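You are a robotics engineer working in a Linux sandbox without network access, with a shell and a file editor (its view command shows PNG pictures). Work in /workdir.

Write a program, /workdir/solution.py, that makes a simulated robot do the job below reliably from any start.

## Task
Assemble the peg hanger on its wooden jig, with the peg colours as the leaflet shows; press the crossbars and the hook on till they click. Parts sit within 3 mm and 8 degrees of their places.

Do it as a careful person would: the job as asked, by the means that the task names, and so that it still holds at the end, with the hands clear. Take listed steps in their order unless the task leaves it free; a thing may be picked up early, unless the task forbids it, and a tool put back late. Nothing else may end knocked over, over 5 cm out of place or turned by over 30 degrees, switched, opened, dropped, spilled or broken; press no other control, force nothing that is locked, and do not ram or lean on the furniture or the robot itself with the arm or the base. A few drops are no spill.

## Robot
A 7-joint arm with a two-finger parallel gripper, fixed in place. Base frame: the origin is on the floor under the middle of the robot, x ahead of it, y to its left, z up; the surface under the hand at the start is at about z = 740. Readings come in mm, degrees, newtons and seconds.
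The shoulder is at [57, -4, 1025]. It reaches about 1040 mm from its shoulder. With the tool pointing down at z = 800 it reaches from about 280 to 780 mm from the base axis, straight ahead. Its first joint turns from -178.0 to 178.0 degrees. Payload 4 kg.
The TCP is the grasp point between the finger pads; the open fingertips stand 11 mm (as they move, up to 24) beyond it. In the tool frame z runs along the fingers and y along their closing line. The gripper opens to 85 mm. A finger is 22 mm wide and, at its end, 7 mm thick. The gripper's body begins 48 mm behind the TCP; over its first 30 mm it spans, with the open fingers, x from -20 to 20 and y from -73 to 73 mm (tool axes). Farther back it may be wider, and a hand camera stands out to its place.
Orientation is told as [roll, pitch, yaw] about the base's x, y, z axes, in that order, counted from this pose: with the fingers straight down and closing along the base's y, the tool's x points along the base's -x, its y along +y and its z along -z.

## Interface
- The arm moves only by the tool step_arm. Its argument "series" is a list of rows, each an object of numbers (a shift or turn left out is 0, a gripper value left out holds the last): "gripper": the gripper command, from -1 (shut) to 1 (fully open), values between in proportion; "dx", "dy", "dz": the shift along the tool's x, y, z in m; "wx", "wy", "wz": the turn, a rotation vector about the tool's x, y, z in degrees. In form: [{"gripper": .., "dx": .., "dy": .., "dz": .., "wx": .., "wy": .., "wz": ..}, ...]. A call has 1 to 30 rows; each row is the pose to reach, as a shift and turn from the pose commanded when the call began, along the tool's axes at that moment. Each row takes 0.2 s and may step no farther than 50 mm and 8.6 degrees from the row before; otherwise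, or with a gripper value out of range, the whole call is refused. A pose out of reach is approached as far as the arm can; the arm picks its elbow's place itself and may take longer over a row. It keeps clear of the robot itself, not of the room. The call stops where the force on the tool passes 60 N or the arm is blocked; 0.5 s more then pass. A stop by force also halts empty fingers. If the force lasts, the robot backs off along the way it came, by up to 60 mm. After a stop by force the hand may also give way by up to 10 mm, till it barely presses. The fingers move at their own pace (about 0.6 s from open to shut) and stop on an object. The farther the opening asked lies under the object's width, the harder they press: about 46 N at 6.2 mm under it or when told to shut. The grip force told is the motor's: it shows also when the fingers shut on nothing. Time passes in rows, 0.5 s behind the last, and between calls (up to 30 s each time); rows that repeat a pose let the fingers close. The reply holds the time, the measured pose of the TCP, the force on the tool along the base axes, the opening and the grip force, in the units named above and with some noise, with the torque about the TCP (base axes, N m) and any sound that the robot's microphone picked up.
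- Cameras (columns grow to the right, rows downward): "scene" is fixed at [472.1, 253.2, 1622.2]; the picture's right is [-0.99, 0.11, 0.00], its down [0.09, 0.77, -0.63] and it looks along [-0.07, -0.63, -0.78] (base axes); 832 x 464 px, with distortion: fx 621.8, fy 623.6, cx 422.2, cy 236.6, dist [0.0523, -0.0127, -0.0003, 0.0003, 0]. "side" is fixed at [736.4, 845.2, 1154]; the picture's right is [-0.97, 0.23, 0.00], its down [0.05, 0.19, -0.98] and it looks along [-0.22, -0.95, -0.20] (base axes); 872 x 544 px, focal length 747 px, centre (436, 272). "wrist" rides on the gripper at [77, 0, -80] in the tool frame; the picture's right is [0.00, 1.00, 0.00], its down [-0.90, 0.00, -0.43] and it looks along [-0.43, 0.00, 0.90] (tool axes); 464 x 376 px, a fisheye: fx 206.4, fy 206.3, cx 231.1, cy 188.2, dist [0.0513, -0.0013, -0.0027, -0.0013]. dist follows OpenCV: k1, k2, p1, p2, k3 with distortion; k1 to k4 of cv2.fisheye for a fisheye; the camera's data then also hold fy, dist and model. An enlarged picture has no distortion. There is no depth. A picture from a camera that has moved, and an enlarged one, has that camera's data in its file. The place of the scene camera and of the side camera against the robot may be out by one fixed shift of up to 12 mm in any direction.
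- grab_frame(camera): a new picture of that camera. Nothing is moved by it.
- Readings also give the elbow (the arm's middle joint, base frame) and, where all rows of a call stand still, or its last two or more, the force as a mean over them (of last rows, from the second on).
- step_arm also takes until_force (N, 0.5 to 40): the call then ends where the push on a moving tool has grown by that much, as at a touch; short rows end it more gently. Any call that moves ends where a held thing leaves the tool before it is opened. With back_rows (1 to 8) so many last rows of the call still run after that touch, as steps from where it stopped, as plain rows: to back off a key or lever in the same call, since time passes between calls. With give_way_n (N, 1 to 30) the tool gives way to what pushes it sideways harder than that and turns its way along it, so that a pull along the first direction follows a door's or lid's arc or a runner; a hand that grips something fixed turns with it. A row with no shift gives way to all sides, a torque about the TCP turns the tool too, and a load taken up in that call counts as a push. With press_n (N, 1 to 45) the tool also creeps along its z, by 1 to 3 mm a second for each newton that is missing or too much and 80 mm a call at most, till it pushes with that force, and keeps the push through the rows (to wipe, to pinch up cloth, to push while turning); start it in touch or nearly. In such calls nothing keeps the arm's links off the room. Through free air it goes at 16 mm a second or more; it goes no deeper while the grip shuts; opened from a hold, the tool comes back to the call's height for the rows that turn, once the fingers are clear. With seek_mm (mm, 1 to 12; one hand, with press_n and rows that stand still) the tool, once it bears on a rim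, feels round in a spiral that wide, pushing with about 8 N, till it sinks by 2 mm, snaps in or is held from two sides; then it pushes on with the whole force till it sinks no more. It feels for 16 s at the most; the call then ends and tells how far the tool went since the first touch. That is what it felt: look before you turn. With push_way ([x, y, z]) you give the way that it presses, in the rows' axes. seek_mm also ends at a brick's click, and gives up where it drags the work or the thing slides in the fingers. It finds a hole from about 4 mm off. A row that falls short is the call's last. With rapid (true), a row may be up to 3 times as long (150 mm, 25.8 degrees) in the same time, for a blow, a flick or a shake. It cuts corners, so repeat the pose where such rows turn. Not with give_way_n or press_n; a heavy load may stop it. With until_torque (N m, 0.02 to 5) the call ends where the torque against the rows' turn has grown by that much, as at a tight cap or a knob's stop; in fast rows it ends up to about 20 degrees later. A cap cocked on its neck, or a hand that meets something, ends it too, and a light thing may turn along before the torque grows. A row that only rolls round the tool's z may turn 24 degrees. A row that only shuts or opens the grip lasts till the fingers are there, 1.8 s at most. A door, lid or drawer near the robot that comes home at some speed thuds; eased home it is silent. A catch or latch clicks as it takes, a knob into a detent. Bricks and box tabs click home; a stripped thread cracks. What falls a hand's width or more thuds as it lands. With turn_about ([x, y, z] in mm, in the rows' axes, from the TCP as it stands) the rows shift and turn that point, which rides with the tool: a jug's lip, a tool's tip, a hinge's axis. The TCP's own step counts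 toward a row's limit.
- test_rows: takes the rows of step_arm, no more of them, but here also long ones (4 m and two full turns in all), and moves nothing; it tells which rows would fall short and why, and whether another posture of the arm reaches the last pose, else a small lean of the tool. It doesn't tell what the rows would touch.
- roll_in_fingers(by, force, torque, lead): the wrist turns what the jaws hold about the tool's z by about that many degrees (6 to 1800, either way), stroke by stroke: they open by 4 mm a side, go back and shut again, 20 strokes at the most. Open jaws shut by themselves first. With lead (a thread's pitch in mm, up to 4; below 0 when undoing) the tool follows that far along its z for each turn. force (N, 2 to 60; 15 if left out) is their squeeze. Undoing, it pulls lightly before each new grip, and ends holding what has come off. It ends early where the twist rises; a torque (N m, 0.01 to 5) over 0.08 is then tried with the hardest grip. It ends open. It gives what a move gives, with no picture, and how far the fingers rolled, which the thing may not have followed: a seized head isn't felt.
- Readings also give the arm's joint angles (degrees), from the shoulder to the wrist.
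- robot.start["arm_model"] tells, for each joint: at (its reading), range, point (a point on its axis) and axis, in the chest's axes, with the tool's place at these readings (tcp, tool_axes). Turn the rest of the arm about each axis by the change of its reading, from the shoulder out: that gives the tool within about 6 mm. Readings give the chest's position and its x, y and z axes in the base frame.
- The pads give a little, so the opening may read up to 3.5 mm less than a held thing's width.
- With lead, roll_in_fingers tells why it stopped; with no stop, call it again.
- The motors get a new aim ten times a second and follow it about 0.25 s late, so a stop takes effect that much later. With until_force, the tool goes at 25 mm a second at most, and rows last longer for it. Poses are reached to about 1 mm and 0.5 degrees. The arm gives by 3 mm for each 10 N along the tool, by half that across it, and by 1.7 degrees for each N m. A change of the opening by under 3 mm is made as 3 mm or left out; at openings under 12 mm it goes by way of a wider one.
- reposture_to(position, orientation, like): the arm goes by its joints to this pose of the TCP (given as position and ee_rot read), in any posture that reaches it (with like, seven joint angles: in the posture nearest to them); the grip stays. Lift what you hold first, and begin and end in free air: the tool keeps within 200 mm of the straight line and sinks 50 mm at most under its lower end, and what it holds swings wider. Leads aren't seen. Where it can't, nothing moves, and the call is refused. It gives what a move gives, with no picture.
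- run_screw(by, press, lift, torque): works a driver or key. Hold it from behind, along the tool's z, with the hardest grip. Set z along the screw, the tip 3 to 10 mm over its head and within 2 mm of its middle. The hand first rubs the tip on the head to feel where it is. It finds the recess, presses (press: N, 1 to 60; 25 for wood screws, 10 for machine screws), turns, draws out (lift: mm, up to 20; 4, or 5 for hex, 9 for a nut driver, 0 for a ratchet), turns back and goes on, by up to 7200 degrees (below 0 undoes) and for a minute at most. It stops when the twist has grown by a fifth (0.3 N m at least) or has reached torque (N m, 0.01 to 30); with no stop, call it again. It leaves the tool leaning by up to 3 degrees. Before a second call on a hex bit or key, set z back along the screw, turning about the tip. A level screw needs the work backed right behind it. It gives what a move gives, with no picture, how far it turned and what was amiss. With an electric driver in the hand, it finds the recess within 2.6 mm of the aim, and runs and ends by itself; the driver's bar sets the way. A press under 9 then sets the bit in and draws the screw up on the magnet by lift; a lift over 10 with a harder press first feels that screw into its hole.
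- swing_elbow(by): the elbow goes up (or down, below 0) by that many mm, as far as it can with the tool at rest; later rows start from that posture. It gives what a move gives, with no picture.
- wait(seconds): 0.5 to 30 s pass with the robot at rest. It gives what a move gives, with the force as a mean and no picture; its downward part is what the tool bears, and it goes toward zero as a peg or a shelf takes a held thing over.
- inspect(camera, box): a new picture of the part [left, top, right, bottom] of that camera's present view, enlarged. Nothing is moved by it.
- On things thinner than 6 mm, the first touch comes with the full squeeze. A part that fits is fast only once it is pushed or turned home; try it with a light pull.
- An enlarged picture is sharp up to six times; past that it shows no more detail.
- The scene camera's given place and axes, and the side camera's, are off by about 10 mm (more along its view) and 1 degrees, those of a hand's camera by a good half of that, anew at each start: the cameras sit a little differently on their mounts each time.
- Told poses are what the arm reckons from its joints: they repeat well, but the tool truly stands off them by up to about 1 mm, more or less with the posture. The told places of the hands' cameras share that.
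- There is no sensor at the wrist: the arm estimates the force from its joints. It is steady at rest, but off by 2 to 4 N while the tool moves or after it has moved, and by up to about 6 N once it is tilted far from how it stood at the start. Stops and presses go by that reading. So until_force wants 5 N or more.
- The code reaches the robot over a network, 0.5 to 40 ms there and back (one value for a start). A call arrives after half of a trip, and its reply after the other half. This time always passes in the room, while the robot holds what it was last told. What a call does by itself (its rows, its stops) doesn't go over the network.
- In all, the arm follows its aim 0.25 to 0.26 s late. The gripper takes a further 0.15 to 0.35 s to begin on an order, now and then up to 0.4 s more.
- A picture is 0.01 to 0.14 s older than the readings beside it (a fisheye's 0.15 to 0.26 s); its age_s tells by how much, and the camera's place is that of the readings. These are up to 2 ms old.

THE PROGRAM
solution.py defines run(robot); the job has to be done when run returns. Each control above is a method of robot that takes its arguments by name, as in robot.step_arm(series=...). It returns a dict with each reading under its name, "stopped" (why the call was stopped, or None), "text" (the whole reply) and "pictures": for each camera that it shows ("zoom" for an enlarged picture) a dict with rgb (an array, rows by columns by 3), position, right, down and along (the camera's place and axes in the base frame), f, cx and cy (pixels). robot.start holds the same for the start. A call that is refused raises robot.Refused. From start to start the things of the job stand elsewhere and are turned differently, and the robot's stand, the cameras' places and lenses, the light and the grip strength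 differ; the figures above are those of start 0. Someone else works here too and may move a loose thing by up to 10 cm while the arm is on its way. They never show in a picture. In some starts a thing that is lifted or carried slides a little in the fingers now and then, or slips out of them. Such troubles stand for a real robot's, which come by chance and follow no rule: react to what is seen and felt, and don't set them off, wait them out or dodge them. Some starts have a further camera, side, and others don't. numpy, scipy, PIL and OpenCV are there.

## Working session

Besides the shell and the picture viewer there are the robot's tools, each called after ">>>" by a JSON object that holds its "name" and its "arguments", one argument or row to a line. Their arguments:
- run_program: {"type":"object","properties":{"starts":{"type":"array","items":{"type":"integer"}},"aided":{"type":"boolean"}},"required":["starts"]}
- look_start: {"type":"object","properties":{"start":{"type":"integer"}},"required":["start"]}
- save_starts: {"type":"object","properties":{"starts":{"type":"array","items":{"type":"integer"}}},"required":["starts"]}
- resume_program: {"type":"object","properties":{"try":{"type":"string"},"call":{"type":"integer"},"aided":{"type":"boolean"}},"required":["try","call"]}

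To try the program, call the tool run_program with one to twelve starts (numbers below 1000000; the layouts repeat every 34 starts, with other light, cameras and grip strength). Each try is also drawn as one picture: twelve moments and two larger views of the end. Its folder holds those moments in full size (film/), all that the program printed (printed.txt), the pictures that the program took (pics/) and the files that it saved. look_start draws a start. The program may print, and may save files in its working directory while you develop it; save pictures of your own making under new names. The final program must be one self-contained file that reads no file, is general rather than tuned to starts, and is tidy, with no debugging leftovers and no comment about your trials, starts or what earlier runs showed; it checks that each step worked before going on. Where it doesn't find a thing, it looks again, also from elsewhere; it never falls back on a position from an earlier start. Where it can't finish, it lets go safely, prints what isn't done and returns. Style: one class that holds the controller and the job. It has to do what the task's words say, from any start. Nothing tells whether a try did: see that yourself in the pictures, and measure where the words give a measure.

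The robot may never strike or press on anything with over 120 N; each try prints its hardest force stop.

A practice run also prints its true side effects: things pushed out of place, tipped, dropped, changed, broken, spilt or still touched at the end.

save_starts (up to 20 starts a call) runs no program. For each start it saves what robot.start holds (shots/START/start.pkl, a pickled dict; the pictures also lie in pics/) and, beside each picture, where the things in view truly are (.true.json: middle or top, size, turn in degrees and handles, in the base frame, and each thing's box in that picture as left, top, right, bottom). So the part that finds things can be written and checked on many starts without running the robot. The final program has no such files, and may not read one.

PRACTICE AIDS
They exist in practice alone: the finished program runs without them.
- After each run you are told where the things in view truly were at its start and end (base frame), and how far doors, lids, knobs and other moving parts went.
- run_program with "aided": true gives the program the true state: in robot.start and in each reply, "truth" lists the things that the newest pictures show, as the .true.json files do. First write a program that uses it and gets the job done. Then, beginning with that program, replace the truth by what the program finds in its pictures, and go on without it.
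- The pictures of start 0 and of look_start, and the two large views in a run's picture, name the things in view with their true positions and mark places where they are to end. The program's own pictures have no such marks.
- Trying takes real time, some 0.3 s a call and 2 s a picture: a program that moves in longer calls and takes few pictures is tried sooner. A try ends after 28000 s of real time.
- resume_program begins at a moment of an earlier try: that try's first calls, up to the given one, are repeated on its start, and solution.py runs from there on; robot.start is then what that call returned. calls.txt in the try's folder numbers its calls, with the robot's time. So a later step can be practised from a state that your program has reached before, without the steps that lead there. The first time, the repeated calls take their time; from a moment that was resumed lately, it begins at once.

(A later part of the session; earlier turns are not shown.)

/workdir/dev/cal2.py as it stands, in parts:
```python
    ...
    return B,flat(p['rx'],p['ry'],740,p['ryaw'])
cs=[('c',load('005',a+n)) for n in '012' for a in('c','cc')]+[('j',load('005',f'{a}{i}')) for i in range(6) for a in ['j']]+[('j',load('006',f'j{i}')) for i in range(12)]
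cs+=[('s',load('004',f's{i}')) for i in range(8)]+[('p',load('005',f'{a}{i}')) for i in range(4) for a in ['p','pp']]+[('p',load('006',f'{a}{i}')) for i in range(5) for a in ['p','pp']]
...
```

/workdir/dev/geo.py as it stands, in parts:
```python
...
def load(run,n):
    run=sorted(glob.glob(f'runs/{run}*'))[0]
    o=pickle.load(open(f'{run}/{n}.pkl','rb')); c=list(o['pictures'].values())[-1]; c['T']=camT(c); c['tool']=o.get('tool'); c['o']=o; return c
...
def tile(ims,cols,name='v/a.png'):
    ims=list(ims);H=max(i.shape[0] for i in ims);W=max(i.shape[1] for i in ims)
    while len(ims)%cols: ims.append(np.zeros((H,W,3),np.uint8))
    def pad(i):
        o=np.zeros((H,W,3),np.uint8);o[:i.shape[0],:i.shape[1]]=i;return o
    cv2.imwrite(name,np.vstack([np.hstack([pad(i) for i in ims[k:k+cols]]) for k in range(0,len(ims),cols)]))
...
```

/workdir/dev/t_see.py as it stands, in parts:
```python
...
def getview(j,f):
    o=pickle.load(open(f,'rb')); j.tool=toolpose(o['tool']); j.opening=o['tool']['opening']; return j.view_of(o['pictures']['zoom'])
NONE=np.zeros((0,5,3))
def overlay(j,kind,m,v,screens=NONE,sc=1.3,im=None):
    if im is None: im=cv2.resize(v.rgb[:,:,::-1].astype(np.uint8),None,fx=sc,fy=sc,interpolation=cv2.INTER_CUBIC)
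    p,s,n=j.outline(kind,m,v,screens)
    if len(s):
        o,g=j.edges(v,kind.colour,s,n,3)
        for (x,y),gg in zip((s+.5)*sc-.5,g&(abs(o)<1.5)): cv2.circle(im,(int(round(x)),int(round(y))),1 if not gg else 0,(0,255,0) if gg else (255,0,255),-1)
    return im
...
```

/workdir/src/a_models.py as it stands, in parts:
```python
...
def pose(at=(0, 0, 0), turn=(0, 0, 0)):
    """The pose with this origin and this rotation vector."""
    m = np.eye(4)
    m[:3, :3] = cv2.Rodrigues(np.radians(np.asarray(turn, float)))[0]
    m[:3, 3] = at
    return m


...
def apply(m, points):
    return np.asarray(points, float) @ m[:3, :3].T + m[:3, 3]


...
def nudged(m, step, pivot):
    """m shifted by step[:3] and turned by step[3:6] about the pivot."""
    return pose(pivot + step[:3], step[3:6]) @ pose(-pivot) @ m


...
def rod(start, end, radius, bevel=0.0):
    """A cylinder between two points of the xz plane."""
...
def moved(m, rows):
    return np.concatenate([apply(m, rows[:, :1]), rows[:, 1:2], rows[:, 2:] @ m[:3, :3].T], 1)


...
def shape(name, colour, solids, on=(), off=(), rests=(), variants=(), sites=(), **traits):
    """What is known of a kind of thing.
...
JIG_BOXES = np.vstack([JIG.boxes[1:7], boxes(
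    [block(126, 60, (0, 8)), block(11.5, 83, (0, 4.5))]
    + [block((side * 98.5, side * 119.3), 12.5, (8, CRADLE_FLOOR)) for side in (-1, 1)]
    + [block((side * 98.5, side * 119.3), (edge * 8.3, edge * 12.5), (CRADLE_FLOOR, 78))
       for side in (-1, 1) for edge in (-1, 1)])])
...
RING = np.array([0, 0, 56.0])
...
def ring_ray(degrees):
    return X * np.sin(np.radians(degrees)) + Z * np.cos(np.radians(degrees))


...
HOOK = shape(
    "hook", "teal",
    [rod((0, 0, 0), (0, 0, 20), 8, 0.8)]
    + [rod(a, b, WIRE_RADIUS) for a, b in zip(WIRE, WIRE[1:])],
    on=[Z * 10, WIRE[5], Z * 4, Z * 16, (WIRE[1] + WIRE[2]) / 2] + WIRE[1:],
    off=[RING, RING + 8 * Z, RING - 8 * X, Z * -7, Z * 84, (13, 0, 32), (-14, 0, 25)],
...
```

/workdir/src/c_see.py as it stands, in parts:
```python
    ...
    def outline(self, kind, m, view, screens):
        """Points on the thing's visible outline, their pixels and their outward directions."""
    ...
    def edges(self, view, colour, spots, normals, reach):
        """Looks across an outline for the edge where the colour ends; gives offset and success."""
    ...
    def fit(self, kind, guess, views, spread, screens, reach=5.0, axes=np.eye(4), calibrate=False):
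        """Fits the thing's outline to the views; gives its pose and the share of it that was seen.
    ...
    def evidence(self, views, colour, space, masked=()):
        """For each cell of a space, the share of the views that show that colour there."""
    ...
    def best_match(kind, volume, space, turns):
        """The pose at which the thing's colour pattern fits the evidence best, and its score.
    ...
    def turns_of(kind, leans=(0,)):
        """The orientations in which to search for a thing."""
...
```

View /workdir/start0/pics/000_scene.png

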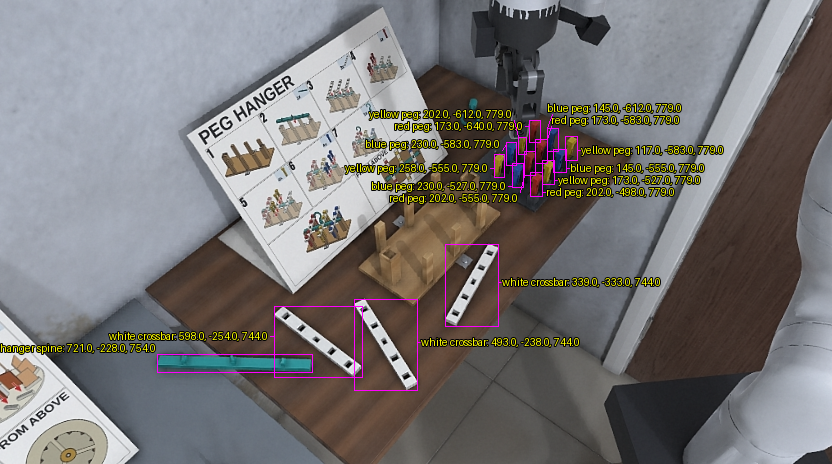

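```bash
cd /workdir; sed -n '/^def run/,$p' solution.py; cat dev/lookup.py | head -c 600; echo; cat dev/show.py; ls runs/007_start2; python -c "
import pickle
o=pickle.load(open('shots/0/start.pkl','rb'))
for k,v in o.items():
    if k=='pictures':
        for c,p in v.items(): print(c,{a:(b if a!='rgb' else b.shape) for a,b in p.items()})
    else: print(k,repr(v)[:900])
"; head -c 700 shots/0/pics/000_scene.true.json
```

```text
def run(robot):
    b=B(robot)
    s=min(LOOK,key=lambda k:np.linalg.norm(np.subtract(LOOK[k][0],robot.start['position'])))
    J=np.array(LOOK[s][1]+[740.]); U=np.array([1,1,0])/2**.5; V=np.array([-1,1,0])/2**.5; Z=np.array([0,0,1.])
    def W(x,y,z): return J+U*x+V*y+Z*z
    pickle.dump((s,J),open('meta.pkl','wb'))
    teal=[]
    def grab(n):
        o=b.grab(n); c=o['pictures']['wrist']; im=c['rgb'].astype(float)
        x,y=np.meshgrid(np.arange(-450,170,2.),np.arange(-320,220,2.)); P=J+x[...,None]*U+y[...,None]*V+Z*8
        u=b.px(c,P.reshape(-1,3)).reshape(*x.shape,2).astype(np.float32)
        m=cv2.remap(((np.minimum(im[...,1],im[...,2])-im[...,0]>25)&(im[...,1]>.8*im[...,2])).astype(np.float32),u[...,0],u[...,1],1)
        m[(y<-105)&(x>-215)]=0
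        teal.append(m); return x,y
    b.go(W(60,40,300),45,hold=4); grab('o0'); b.at('j0',W(0,0,30),90)
    for k,(y,t,x,h) in enumerate([(45,25,70,170),(45,-25,-50,180),(135,0,0,190),(225,25,-70,170),(225,-25,50,180)]):
        b.go(W(x,30,h),y,t,hold=4); b.at(f'j{k+1}',W(0,0,30),125)
        if k==2: grab('o1')
    b.go(W(150,40,260),225,0,hold=4); b.grab('o2'); b.at('b0',W(250,0,0),110)
    b.go(W(-250,30,260),135,0,hold=4); grab('o3'); b.at('r0',W(-245,20,40),90)
    b.go(W(-270,30,230),45,0,hold=4); x,y=grab('o4'); b.at('r1',W(-245,20,40),90)
    m=cv2.GaussianBlur(sum(teal),(0,0),10); i=np.unravel_index(m.argmax(),m.shape); hx,hy=x[i],y[i]
    print('hook',s,hx,hy,m.max())
    H=W(hx,hy,5); p=W(max(hx,-330),max(hy+60,0),190); r=np.hypot(*p[:2]); p[:2]*=min(1,740/r)
    b.go(p,135,0,hold=4); b.at('h0',H,45)
    b.go(p,45,0,hold=4); b.at('h1',H,45)
LOOK= {0: ([307, -346, 1102], [396.1, -431.3]), 1: ([443, -122, 1093], [431.6, -466.6]), 2: ([433, -154, 1054], [431.6, -466.6]), 3: ([549, 18, 1012], [537.6, -360.6]), 4: ([297, -351, 1036], [502.3, -466.6]), 5: ([259, -380, 1071], [431.6, -466.6]), 6: ([454, -119, 1118], [466.8, -360.6]), 7: ([288, -353, 1093], [396.1, -431.3]), 8: ([184, -402, 1107], [502.2, -325.1]), 9: ([379, -337, 1053], [431.6, -466.6]), 10: ([124, -442, 1011], [431.3, -466.6]), 11: ([148, -346, 1100], [466.8, -431.3]), 12: ([453, -152, 1086], [466.9, -501.9]), 13: ([456, -124, 1119], [431.6, -395.9]), 14: ([295, -353, 
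import cv2,pickle,sys,numpy as np,glob,os
run=sys.argv[1]; cols=int(sys.argv[2]); ims=[]
run=sorted(glob.glob(f'runs/{run}*'))[0]
for n in sys.argv[3:]:
    f=f'{run}/{n}.pkl'
    if os.path.exists(f): im=list(pickle.load(open(f,'rb'))['pictures'].values())[-1]['rgb'][:,:,::-1].copy()
    else: im=cv2.imread(sorted(glob.glob(f'{run}/pics/{n}*.png')+glob.glob(f'{run}/{n}*.png')+glob.glob(f'{run}/{n}*.jpg'))[0])
    cv2.putText(im,n,(5,20),0,0.6,(0,255,255),2); ims.append(im)
H=max(i.shape[0] for i in ims);W=max(i.shape[1] for i in ims)
while len(ims)%cols: ims.append(np.zeros((H,W,3),np.uint8))
def pad(i):
    o=np.zeros((H,W,3),np.uint8);o[:i.shape[0],:i.shape[1]]=i;return o
cv2.imwrite('v/a.png',np.vstack([np.hstack([pad(i) for i in ims[k:k+cols]]) for k in range(0,len(ims),cols)]))
b0.pkl
cal.pkl
calls.txt
film
film.png
h0.pkl
h1.pkl
j0.pkl
j1.pkl
j2.pkl
j3.pkl
j4.pkl
j5.pkl
meta.pkl
o0.pkl
o1.pkl
o2.pkl
o3.pkl
o4.pkl
pics
printed.txt
r0.pkl
r1.pkl
solution.py
stopped None
text 'clock: 0.0\nposition: [307.4, -346.3, 1102.1]\nee_rot: [0.1, 0.0, 0.0]\nwrist_force: [0.0, 0.0, 0.0]\nwrist_torque: [0.0, 0.0, 0.0]\nopening: 85.1\nfinger_force: 0.1\njoint angles: [-39.1, 15.7, 21.6, 78.5, -5.7, 87.0, -119.7]\nelbow: [146.1, -78.0, 1429.0]\nchest position: [0.3, -0.0, 1024.6]\nchest axes: [[1.0, 0.0004, 0.0], [-0.0004, 1.0, 0.0], [0.0, 0.0, 1.0]]'
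clock 0.0
position [307.4, -346.3, 1102.1]
ee_rot [0.1, 0.0, 0.0]
wrist_force [0.0, 0.0, 0.0]
wrist_torque [0.0, 0.0, 0.0]
opening 85.1
finger_force 0.1
joint angles [-39.1, 15.7, 21.6, 78.5, -5.7, 87.0, -119.7]
elbow [146.1, -78.0, 1429.0]
chest position [0.3, -0.0, 1024.6]
chest axes [[1.0, 0.0004, 0.0], [-0.0004, 1.0, 0.0], [0.0, 0.0, 1.0]]
scene {'position': array([ 472.1,  253.2, 1622.2]), 'right': array([-0.9935,  0.1137,  0.    ]), 'down': array([ 0.0882,  0.7702, -0.6316]), 'along': array([-0.0718, -0.6275, -0.7753]), 'f': 621.8, 'cx': 422.2, 'cy': 236.6, 'fy': 623.6, 'dist': array([ 0.0523, -0.0127, -0.0003,  0.0003,  0.    ]), 'model': 'radial', 'age_s': 0.124, 'rgb': (464, 832, 3)}
wrist {'position': array([ 230.8, -345.9, 1181.9]), 'right': array([-0.0025,  1.    ,  0.0015]), 'down': array([0.9029, 0.0016, 0.43  ]), 'along': array([ 0.43  ,  0.0025, -0.9029]), 'f': 206.4, 'cx': 231.1, 'cy': 188.2, 'fy': 206.3, 'dist': array([ 0.0513, -0.0013, -0.0027, -0.0013]), 'model': 'fisheye', 'age_s': 0.188, 'rgb': (376, 464, 3)}
side {'position': array([ 736.4,  845.2, 1154. ]), 'right': array([-0.9736,  0.2284,  0.    ]), 'down': array([ 0.0453,  0.193 , -0.9802]), 'along': array([-0.2238, -0.9542, -0.1982]), 'f': 747.3, 'cx': 436.0, 'cy': 272.0, 'age_s': 0.105, 'rgb': (544, 872, 3)}
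arm_model {'at': [-39.11, 15.66, 21.6, 78.51, -5.73, 87.01, -119.71], 'range': [[-175.0, 175.0], [-126.0, 126.0], [-175.0, 175.0], [2.0, 145.0], [-175.0, 175.0], [-117.0, 117.0], [-175.0, 175.0]], 'point': [[60.0, 0.0, -128.4], [56.6, -4.2, 0.0], [96.7, -44.9, 202.6], [146.2, -77.6, 404.5], [254.8, -255.2, 392.6], [307.4, -347.0, 386.9], [307.5, -346.6, 219.4]], 'axis': [[0.0, 0.0, 1.0], [0.6308, 0.7759, 0.0], [-0.2095, 0.1703, -0.9629], [0.8616, 0.4978, -0.0994], [-0.4949, 0.8673, 0.0541], [0.8686, 0.4956, 0.0003], [0.0007, -0.0017, 1.0]], 'slides': [False, False, False, False, False, False, False], 'tcp': [307.4, -346.3, 77.4], 'tool_axes': [[-1.0, 0.0, 0.0007], [0.0, 1.0, 0.0017], [-0.0007, 0.0017, -1.0]]}
{"time_s": 0.0, "things": [{"name": "hanger spine", "centre": [721.0, -228.0, 754.0], "size": [230.0, 16.0, 29.0], "yaw": 172.0, "tilt": 0, "foot_top_z": [740.0, 769.0], "box": [157, 354, 312, 372]}, {"name": "red peg", "centre": [202.0, -555.0, 779.0], "size": [16.0, 12.0, 66.0], "yaw": -135.0, "tilt": 0, "foot_top_z": [746.0, 812.0], "box": [524, 151, 535, 175]}, {"name": "red peg", "centre": [202.0, -498.0, 779.0], "size": [16.0, 12.0, 66.0], "yaw": -135.0, "tilt": 0, "foot_top_z": [746.0, 812.0], "box": [530, 172, 542, 196]}, {"name": "red peg", "centre": [173.0, -640.0, 779.0], "size": [16.0, 12.0, 66.0], "yaw": -135.0, "tilt": 0, "foot_top_z": [746.0, 812.0], "box": [529, 120, 540, 142
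```

```bash
cd /workdir; cat > dev/t_find.py <<'E'
import sys; sys.path.insert(0,'dev')
from t_see import *
RUNS=['007_start2','007_start4','007_start8','008_start10','008_start16','008_start17','008_start29']
def space_of(origin,lo,hi,step=(2.5,2.5,4)):
    step=np.array(step,float); lo=np.array(lo,float)
    return SimpleNamespace(origin=origin@pose(lo),step=step,size=tuple(int(v) for v in (np.array(hi)-lo)/step+1))
ims=[]
for r in RUNS:
    j=Job(); s,J=pickle.load(open(f'runs/{r}/meta.pkl','rb')); jig,j.mount=pickle.load(open(f'runs/{r}/cal.pkl','rb'))
    V=[getview(j,f'runs/{r}/{k}.pkl') for k in ['h0','h1','r0','r1']]
    t=time.time()
    sp=space_of(jig,(-440,-310,3),(130,190,83))
    vol=j.evidence(V[:2],'teal',sp); t1=time.time()-t
    sc,m=j.best_match(HOOK,vol,sp,j.turns_of(HOOK,(0,-8,8,-16,16))); t2=time.time()-t
    if m is None: print(r,'none'); continue
    m2,sup=j.fit(HOOK,m,V[:2],[4,4,4,8,8,8],moved(jig,JIG_BOXES),reach=5)
    L=inv(jig)@m2
    print(r,round(sc,2),round(sup,2),L[:3,3],'z',L[:3,2],'y',L[:3,1],'low',apply(L,HOOK.points)[:,2].min().round(1),round(t1,2),round(t2,2),round(time.time()-t,2))
    for v in V[:2]: ims.append(overlay(j,HOOK,m2,v,sc=1))
tile(ims[:12],4)
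E
python dev/t_find.py
```

```text
007_start2 0.75 0.48 [-134.22   31.64   16.33] z [-0.23 -0.95 -0.19] y [ 0.08  0.18 -0.98] low -1.0 0.06 0.12 0.18
007_start4 0.97 0.69 [ -52.33 -104.59    8.57] z [0.42 0.9  0.09] y [-0.02  0.11 -0.99] low 0.7 0.05 0.12 0.19
007_start8 0.84 0.6 [-378.39 -156.33   14.88] z [ 0.5  -0.85 -0.16] y [-0.1   0.13 -0.99] low -0.2 0.05 0.11 0.17
008_start10 0.99 0.76 [-343.73   -0.16   14.53] z [ 0.67 -0.74 -0.06] y [-0.07  0.02 -1.  ] low 5.4 0.05 0.11 0.17
008_start16 0.98 0.63 [-333.17  -59.83   22.1 ] z [-0.53  0.81 -0.26] y [ 0.2  -0.18 -0.96] low 0.0 0.05 0.12 0.18
008_start17 0.99 0.7 [-33.3  107.11  10.01] z [-0.09 -0.99  0.07] y [-0.   -0.07 -1.  ] low 2.1 0.05 0.11 0.17
008_start29 0.89 0.85 [-249.75 -240.64    7.74] z [-0.08  1.   -0.06] y [-0.01 -0.06 -1.  ] low -1.3 0.05 0.12 0.17
```

View /workdir/v/a.png

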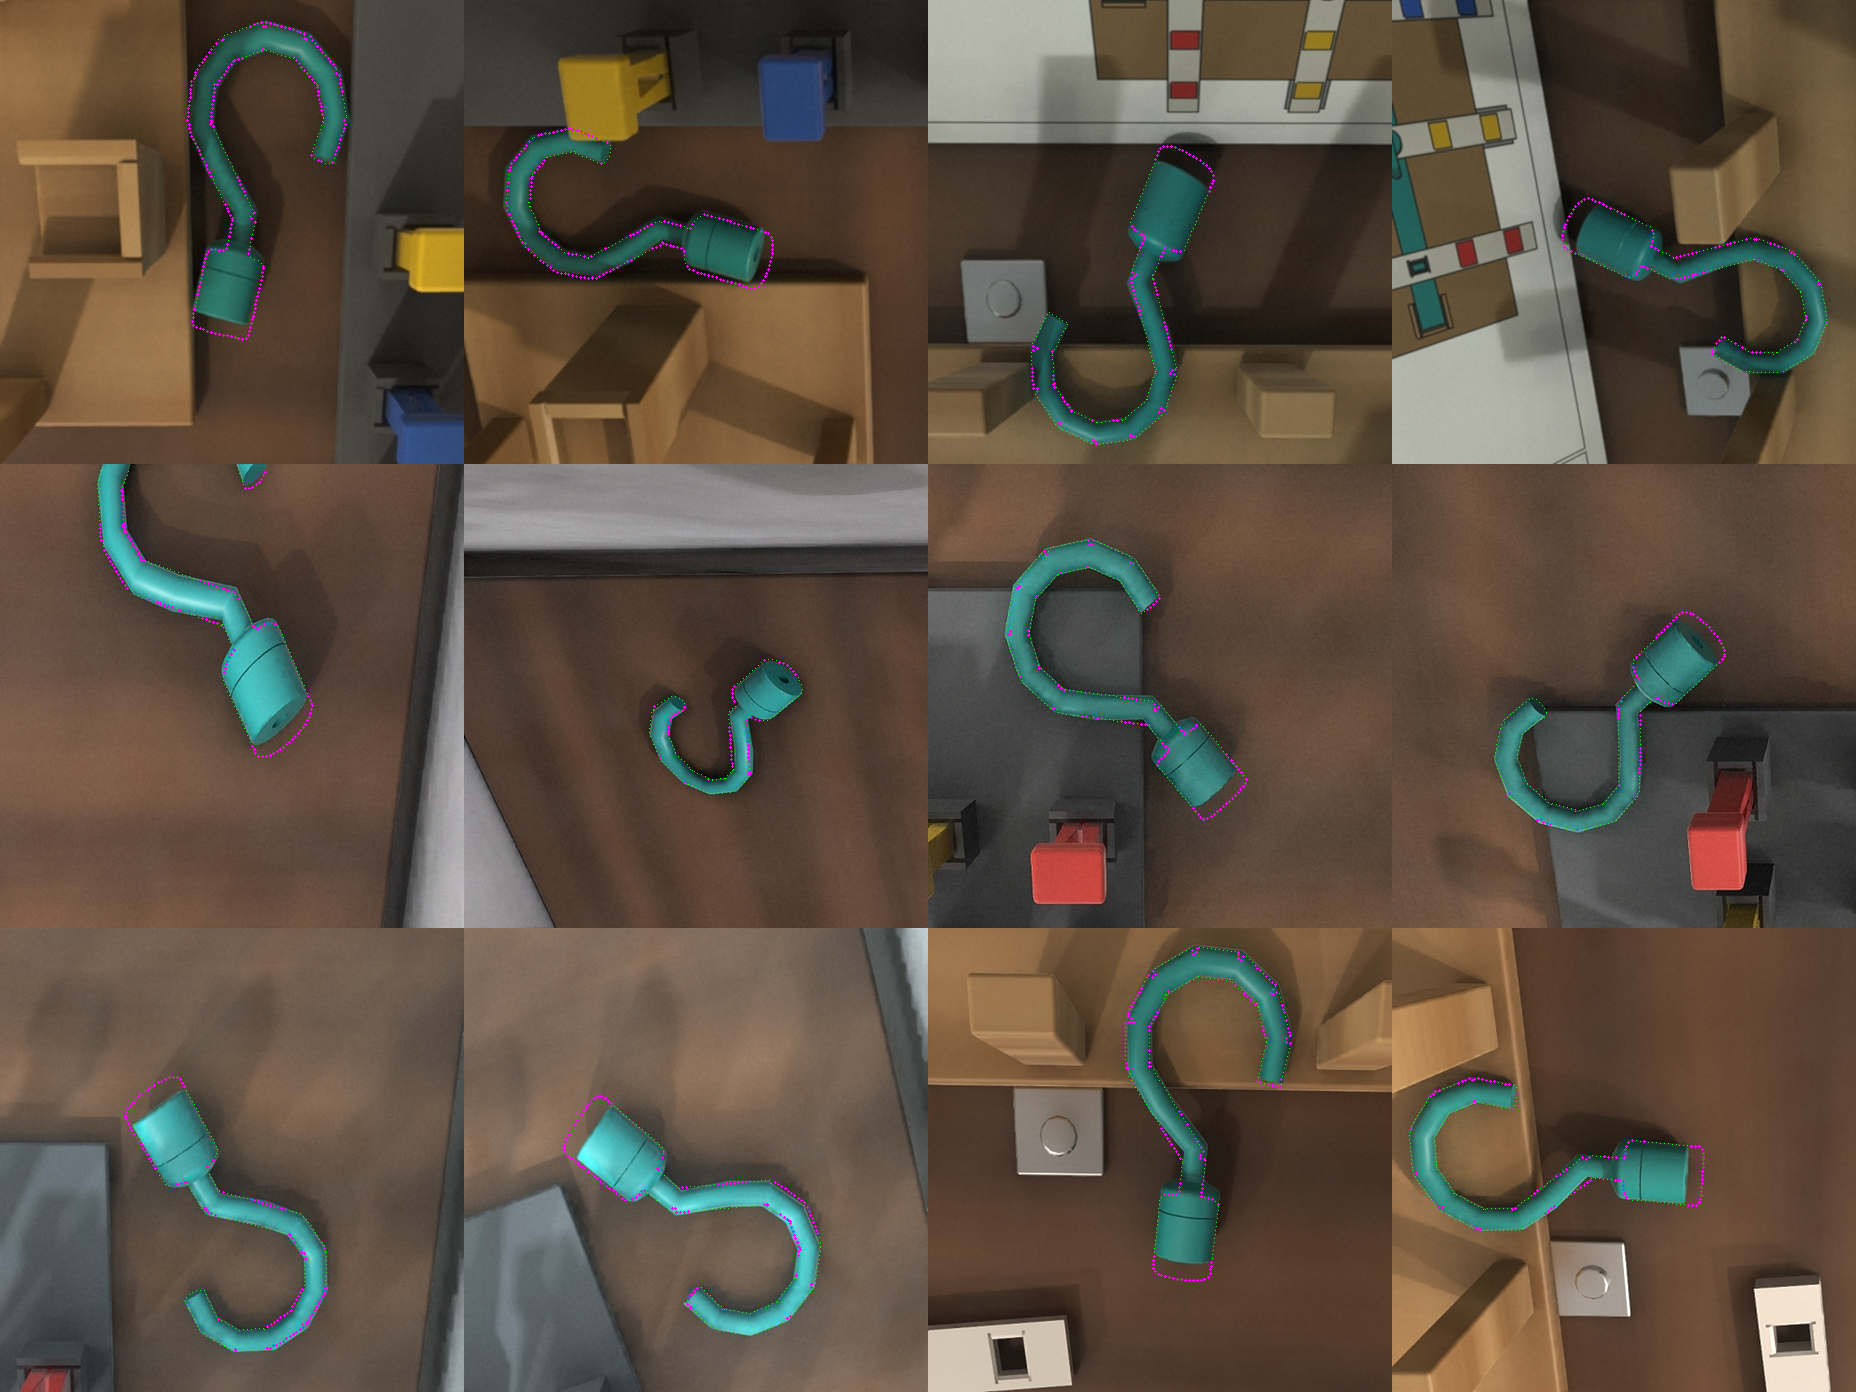

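```bash
cd /workdir; cat > dev/t_hook.py <<'E'
import sys; sys.path.insert(0,'dev')
from t_see import *
from scipy.optimize import minimize
RUNS=['007_start2','007_start4','007_start8','008_start10','008_start16','008_start17','008_start29']
def space_of(origin,lo,hi,step=(2.5,2.5,4)):
    step=np.array(step,float); lo=np.array(lo,float)
    return SimpleNamespace(origin=origin@pose(lo),step=step,size=tuple(int(v) for v in (np.array(hi)-lo)/step+1))
D=[]
for r in RUNS:
    j=Job(); s,J=pickle.load(open(f'runs/{r}/meta.pkl','rb')); jig,j.mount=pickle.load(open(f'runs/{r}/cal.pkl','rb'))
    V=[getview(j,f'runs/{r}/{k}.pkl') for k in ['h0','h1']]
    sp=space_of(jig,(-440,-310,3),(130,190,83))
    sc,m=j.best_match(HOOK,j.evidence(V,'teal',sp),sp,j.turns_of(HOOK,(0,-8,8,-16,16)))
    m2,sup=j.fit(HOOK,m,V,[4,4,4,8,8,8],moved(jig,JIG_BOXES),reach=5)
    D.append([j,V,m2,jig])
def hook(p):
    z0,z1,rs,zk,R,rw,a0,a1,cx,bev=p
    W=[Z*(z1-1),Z*zk]+[RING+X*cx+R*ring_ray(a) for a in np.linspace(a0,a1,8)]
    return shape('hook','teal',[rod((0,0,z0),(0,0,z1),rs,bev)]+[rod(a,b,rw) for a,b in zip(W,W[1:])])
p=np.array([3.5,21.5,8,29,18,3,-112,112,0,.8])
from scipy.spatial import cKDTree
for it in range(8):
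    K=hook(p); A=[];b=[];n=0; sups=[]
    blocks=[]
    for d in D:
        j,V,m,jig=d; d[2],sup=j.fit(K,m,V,[4,4,4,8,8,8],moved(jig,JIG_BOXES),reach=2); m=d[2]; sups.append(round(sup,2))
        rows=[];rs=[]
        for v in V:
            P,S,N=j.outline(K,m,v,moved(jig,JIG_BOXES)); o,g=j.edges(v,'teal',S,N,6); S,N,o=S[g],N[g],o[g]
            def disp(K2,m2):
                P2,S2,N2=j.outline(K2,m2,v,NONE); k=cKDTree(np.c_[S2,N2*8]).query(np.c_[S,N*8])[1]; return np.clip(((S2[k]-S)*N).sum(1),-3,3)
            Jp=[(disp(hook(p+e*h),m)-disp(hook(p-e*h),m))/(2*h) for e,h in zip(np.eye(len(p)),[.3,.3,.3,.3,.3,.3,1,1,.3,.3])]
            c=apply(m,K.middle)
            Jm=[(disp(K,nudged(m,e*.3,c))-disp(K,nudged(m,-e*.3,c)))/.6 for e in np.eye(6)]
            rows.append(np.c_[np.array(Jp).T,np.array(Jm).T]); rs.append(o)
        M=np.vstack(rows); o=np.concatenate(rs); w=1/np.sqrt(1+(o/1.0)**2); M=M*w[:,None]; o=o*w
        Q=M[:,len(p):]; Pm=np.eye(len(o))-Q@np.linalg.pinv(Q); A.append(Pm@M[:,:len(p)]); b.append(Pm@o)
    A=np.vstack(A);b=np.concatenate(b); p=p+np.linalg.solve(A.T@A+np.eye(len(p))*2,A.T@b); print(p,sups)
ims=[]
for j,V,m,jig in D:
    L=inv(jig)@m; print(L[:3,3],L[:3,2],L[:3,1],apply(L,K.solids[0].points)[:,2].min().round(1),apply(L,K.points[len(K.solids[0].points):])[:,2].min().round(1))
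    for v in V: ims.append(overlay(j,K,m,v,sc=1))
tile(ims[2:14:2],3)
E
python dev/t_hook.py
```

```text
[   4.01   21.62    7.9    29.37   17.96    3.04 -112.3   110.93   -0.11    0.39] [np.float64(0.55), np.float64(0.76), np.float64(0.72), np.float64(0.8), np.float64(0.72), np.float64(0.75), np.float64(0.87)]
[   4.22   21.74    7.86   29.64   17.94    3.06 -112.78  110.34   -0.2     0.21] [np.float64(0.59), np.float64(0.8), np.float64(0.75), np.float64(0.87), np.float64(0.77), np.float64(0.8), np.float64(0.9)]
[   4.34   21.84    7.83   29.84   17.93    3.06 -113.31  109.96   -0.24    0.12] [np.float64(0.56), np.float64(0.8), np.float64(0.76), np.float64(0.89), np.float64(0.79), np.float64(0.82), np.float64(0.91)]
[   4.38   22.      7.85   30.08   17.93    3.07 -113.64  109.77   -0.19    0.15] [np.float64(0.53), np.float64(0.81), np.float64(0.75), np.float64(0.88), np.float64(0.8), np.float64(0.8), np.float64(0.91)]
[   4.46   22.07    7.83   30.27   17.92    3.07 -114.03  109.58   -0.19    0.07] [np.float64(0.51), np.float64(0.82), np.float64(0.76), np.float64(0.89), np.float64(0.8), np.float64(0.81), np.float64(0.9)]
[   4.47   22.12    7.84   30.39   17.92    3.07 -114.48  109.42   -0.2     0.07] [np.float64(0.54), np.float64(0.83), np.float64(0.77), np.float64(0.88), np.float64(0.8), np.float64(0.81), np.float64(0.91)]
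[   4.49   22.19    7.84   30.55   17.92    3.07 -114.81  109.29   -0.21    0.07] [np.float64(0.55), np.float64(0.82), np.float64(0.77), np.float64(0.89), np.float64(0.82), np.float64(0.81), np.float64(0.92)]
[   4.52   22.23    7.84   30.67   17.92    3.08 -115.09  109.21   -0.22    0.05] [np.float64(0.53), np.float64(0.84), np.float64(0.78), np.float64(0.9), np.float64(0.82), np.float64(0.8), np.float64(0.91)]
[-133.49   33.06   12.43] [-0.25 -0.96 -0.11] [ 0.07  0.09 -0.99] 2.2 1.3
[ -52.46 -104.64    9.  ] [0.42 0.9  0.08] [-0.01  0.1  -1.  ] 1.6 7.7
[-380.   -156.99    9.51] [ 0.52 -0.85 -0.09] [-0.02  0.09 -1.  ] -0.3 -0.3
[-343.36    0.37   10.04] [ 0.66 -0.75  0.01] [-0.   -0.01 -1.  ] 2.3 7.2
[-332.87  -60.95   18.23] [-0.52  0.83 -0.18] [ 0.11 -0.15 -0.98] 6.5 1.7
[-33.18 107.09  10.22] [-0.1  -0.99  0.07] [ 0.02 -0.07 -1.  ] 2.7 8.6
[-250.67 -240.39   10.56] [-0.06  0.99 -0.1 ] [ 0.01 -0.09 -1.  ] 0.7 0.5
```

View /workdir/v/a.png

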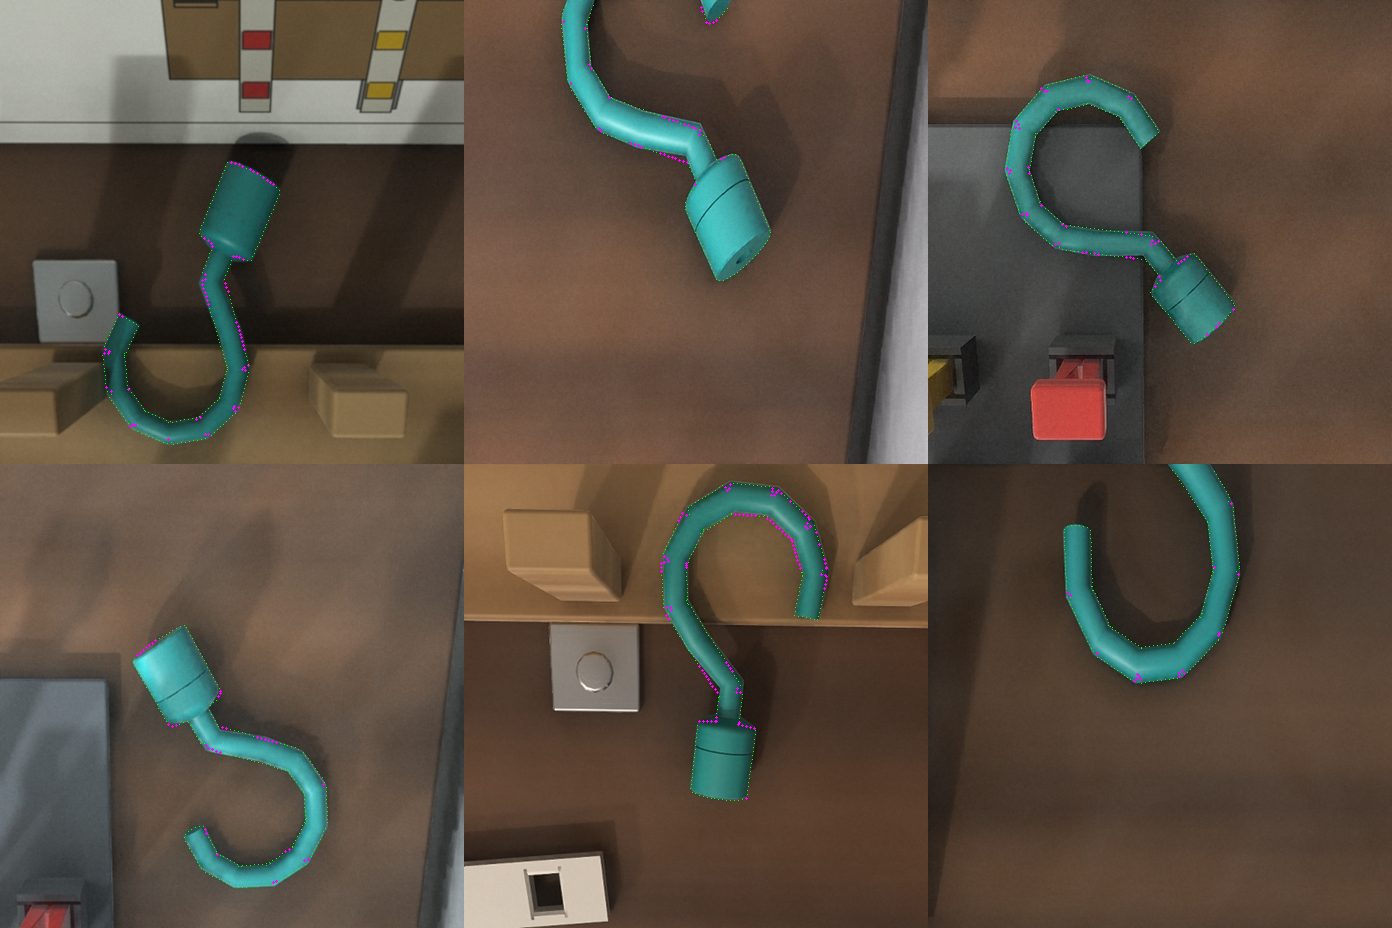

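```bash
cd /workdir; python - <<'E'
s=open('dev/t_hook.py').read()
a=s.index('def hook(p)'); b=s.index('from scipy.spatial import cKDTree')
s=s[:a]+'''def hook(p):
    z1,rs,rw=p[:3]; W=[Z*(z1-1)]+[np.array([x,0,z]) for x,z in p[3:].reshape(-1,2)]
    return shape('hook','teal',[rod((0,0,0),(0,0,z1),rs,.3)]+[rod(a,b,rw) for a,b in zip(W,W[1:])])
p=np.r_[17.8,7.85,3.05,0,26.5,np.array([(18*np.sin(a),51.5+18*np.cos(a)) for a in np.radians(np.linspace(-115,109,8))]).ravel()]
for d in D: d[2]=d[2]@pose(Z*4.5)
'''+s[b:]
s=s.replace('[.3,.3,.3,.3,.3,.3,1,1,.3,.3]','[.3]*len(p)').replace('print(p,sups)','print(p,np.array(sups)) if it%3==2 else 0').replace('range(8)','range(12)').replace('p=p+np.linalg','p=p+1.5*np.linalg').replace('ims[2:14:2]','ims[:12:2]')
s+='''
W=p[5:].reshape(-1,2); A=np.c_[2*W,np.ones(8)]; c=np.linalg.lstsq(A,(W**2).sum(1),rcond=None)[0]; print(c[:2],norm(W-c[:2],axis=1),np.degrees(np.arctan2(*(W-c[:2]).T)))
'''
open('dev/t_hook.py','w').write(s)
E
python dev/t_hook.py
```

```text
[ 17.96   7.85   3.07   0.22  26.78 -15.99  43.37 -17.59  53.91 -13.57  62.99  -5.73  68.47   4.08  69.08  12.89  64.23  17.53  55.47  16.99  45.6 ] [0.57 0.86 0.78 0.9  0.84 0.81 0.91]
[ 18.     7.85   3.06   0.18  27.05 -16.01  43.17 -17.61  53.95 -13.61  62.99  -5.91  68.4    3.86  69.11  12.71  64.31  17.46  55.55  16.92  45.6 ] [0.59 0.86 0.79 0.91 0.85 0.81 0.91]
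[ 18.01   7.85   3.06   0.14  27.08 -16.03  43.15 -17.63  53.95 -13.68  62.92  -6.07  68.3    3.7   69.16  12.61  64.36  17.42  55.62  16.89  45.62] [0.59 0.87 0.79 0.91 0.85 0.81 0.9 ]
[ 17.99   7.85   3.06   0.16  27.12 -15.98  43.17 -17.52  54.04 -13.58  62.94  -6.01  68.3    3.77  69.18  12.72  64.34  17.49  55.65  16.96  45.61] [0.58 0.86 0.79 0.9  0.86 0.81 0.9 ]
[-134.74   28.83   12.2 ] [-0.24 -0.96 -0.12] [ 0.09  0.1  -0.99] 2.4 0.9
[ -50.56 -100.66    9.37] [0.42 0.91 0.09] [ 0.01  0.09 -1.  ] 1.6 7.8
[-377.85 -160.91    8.72] [ 0.53 -0.84 -0.09] [-0.02  0.09 -1.  ] -0.6 -0.4
[-340.52   -2.98   10.21] [ 0.66 -0.75  0.01] [ 0.01 -0.   -1.  ] 2.4 7.3
[-334.98  -57.56   17.29] [-0.53  0.83 -0.17] [ 0.06 -0.16 -0.99] 6.6 2.6
[-33.67 102.73  10.33] [-0.1  -0.99  0.07] [ 0.04 -0.07 -1.  ] 2.5 8.4
[-251.02 -235.88   10.34] [-0.06  0.99 -0.1 ] [ 0.02 -0.09 -1.  ] 0.8 0.6
[ 0.1  51.49] [18.11 17.81 17.84 17.89 18.06 18.01 17.88 17.85] [-117.36  -81.77  -50.09  -20.     11.71   44.46   76.55  109.24]
```

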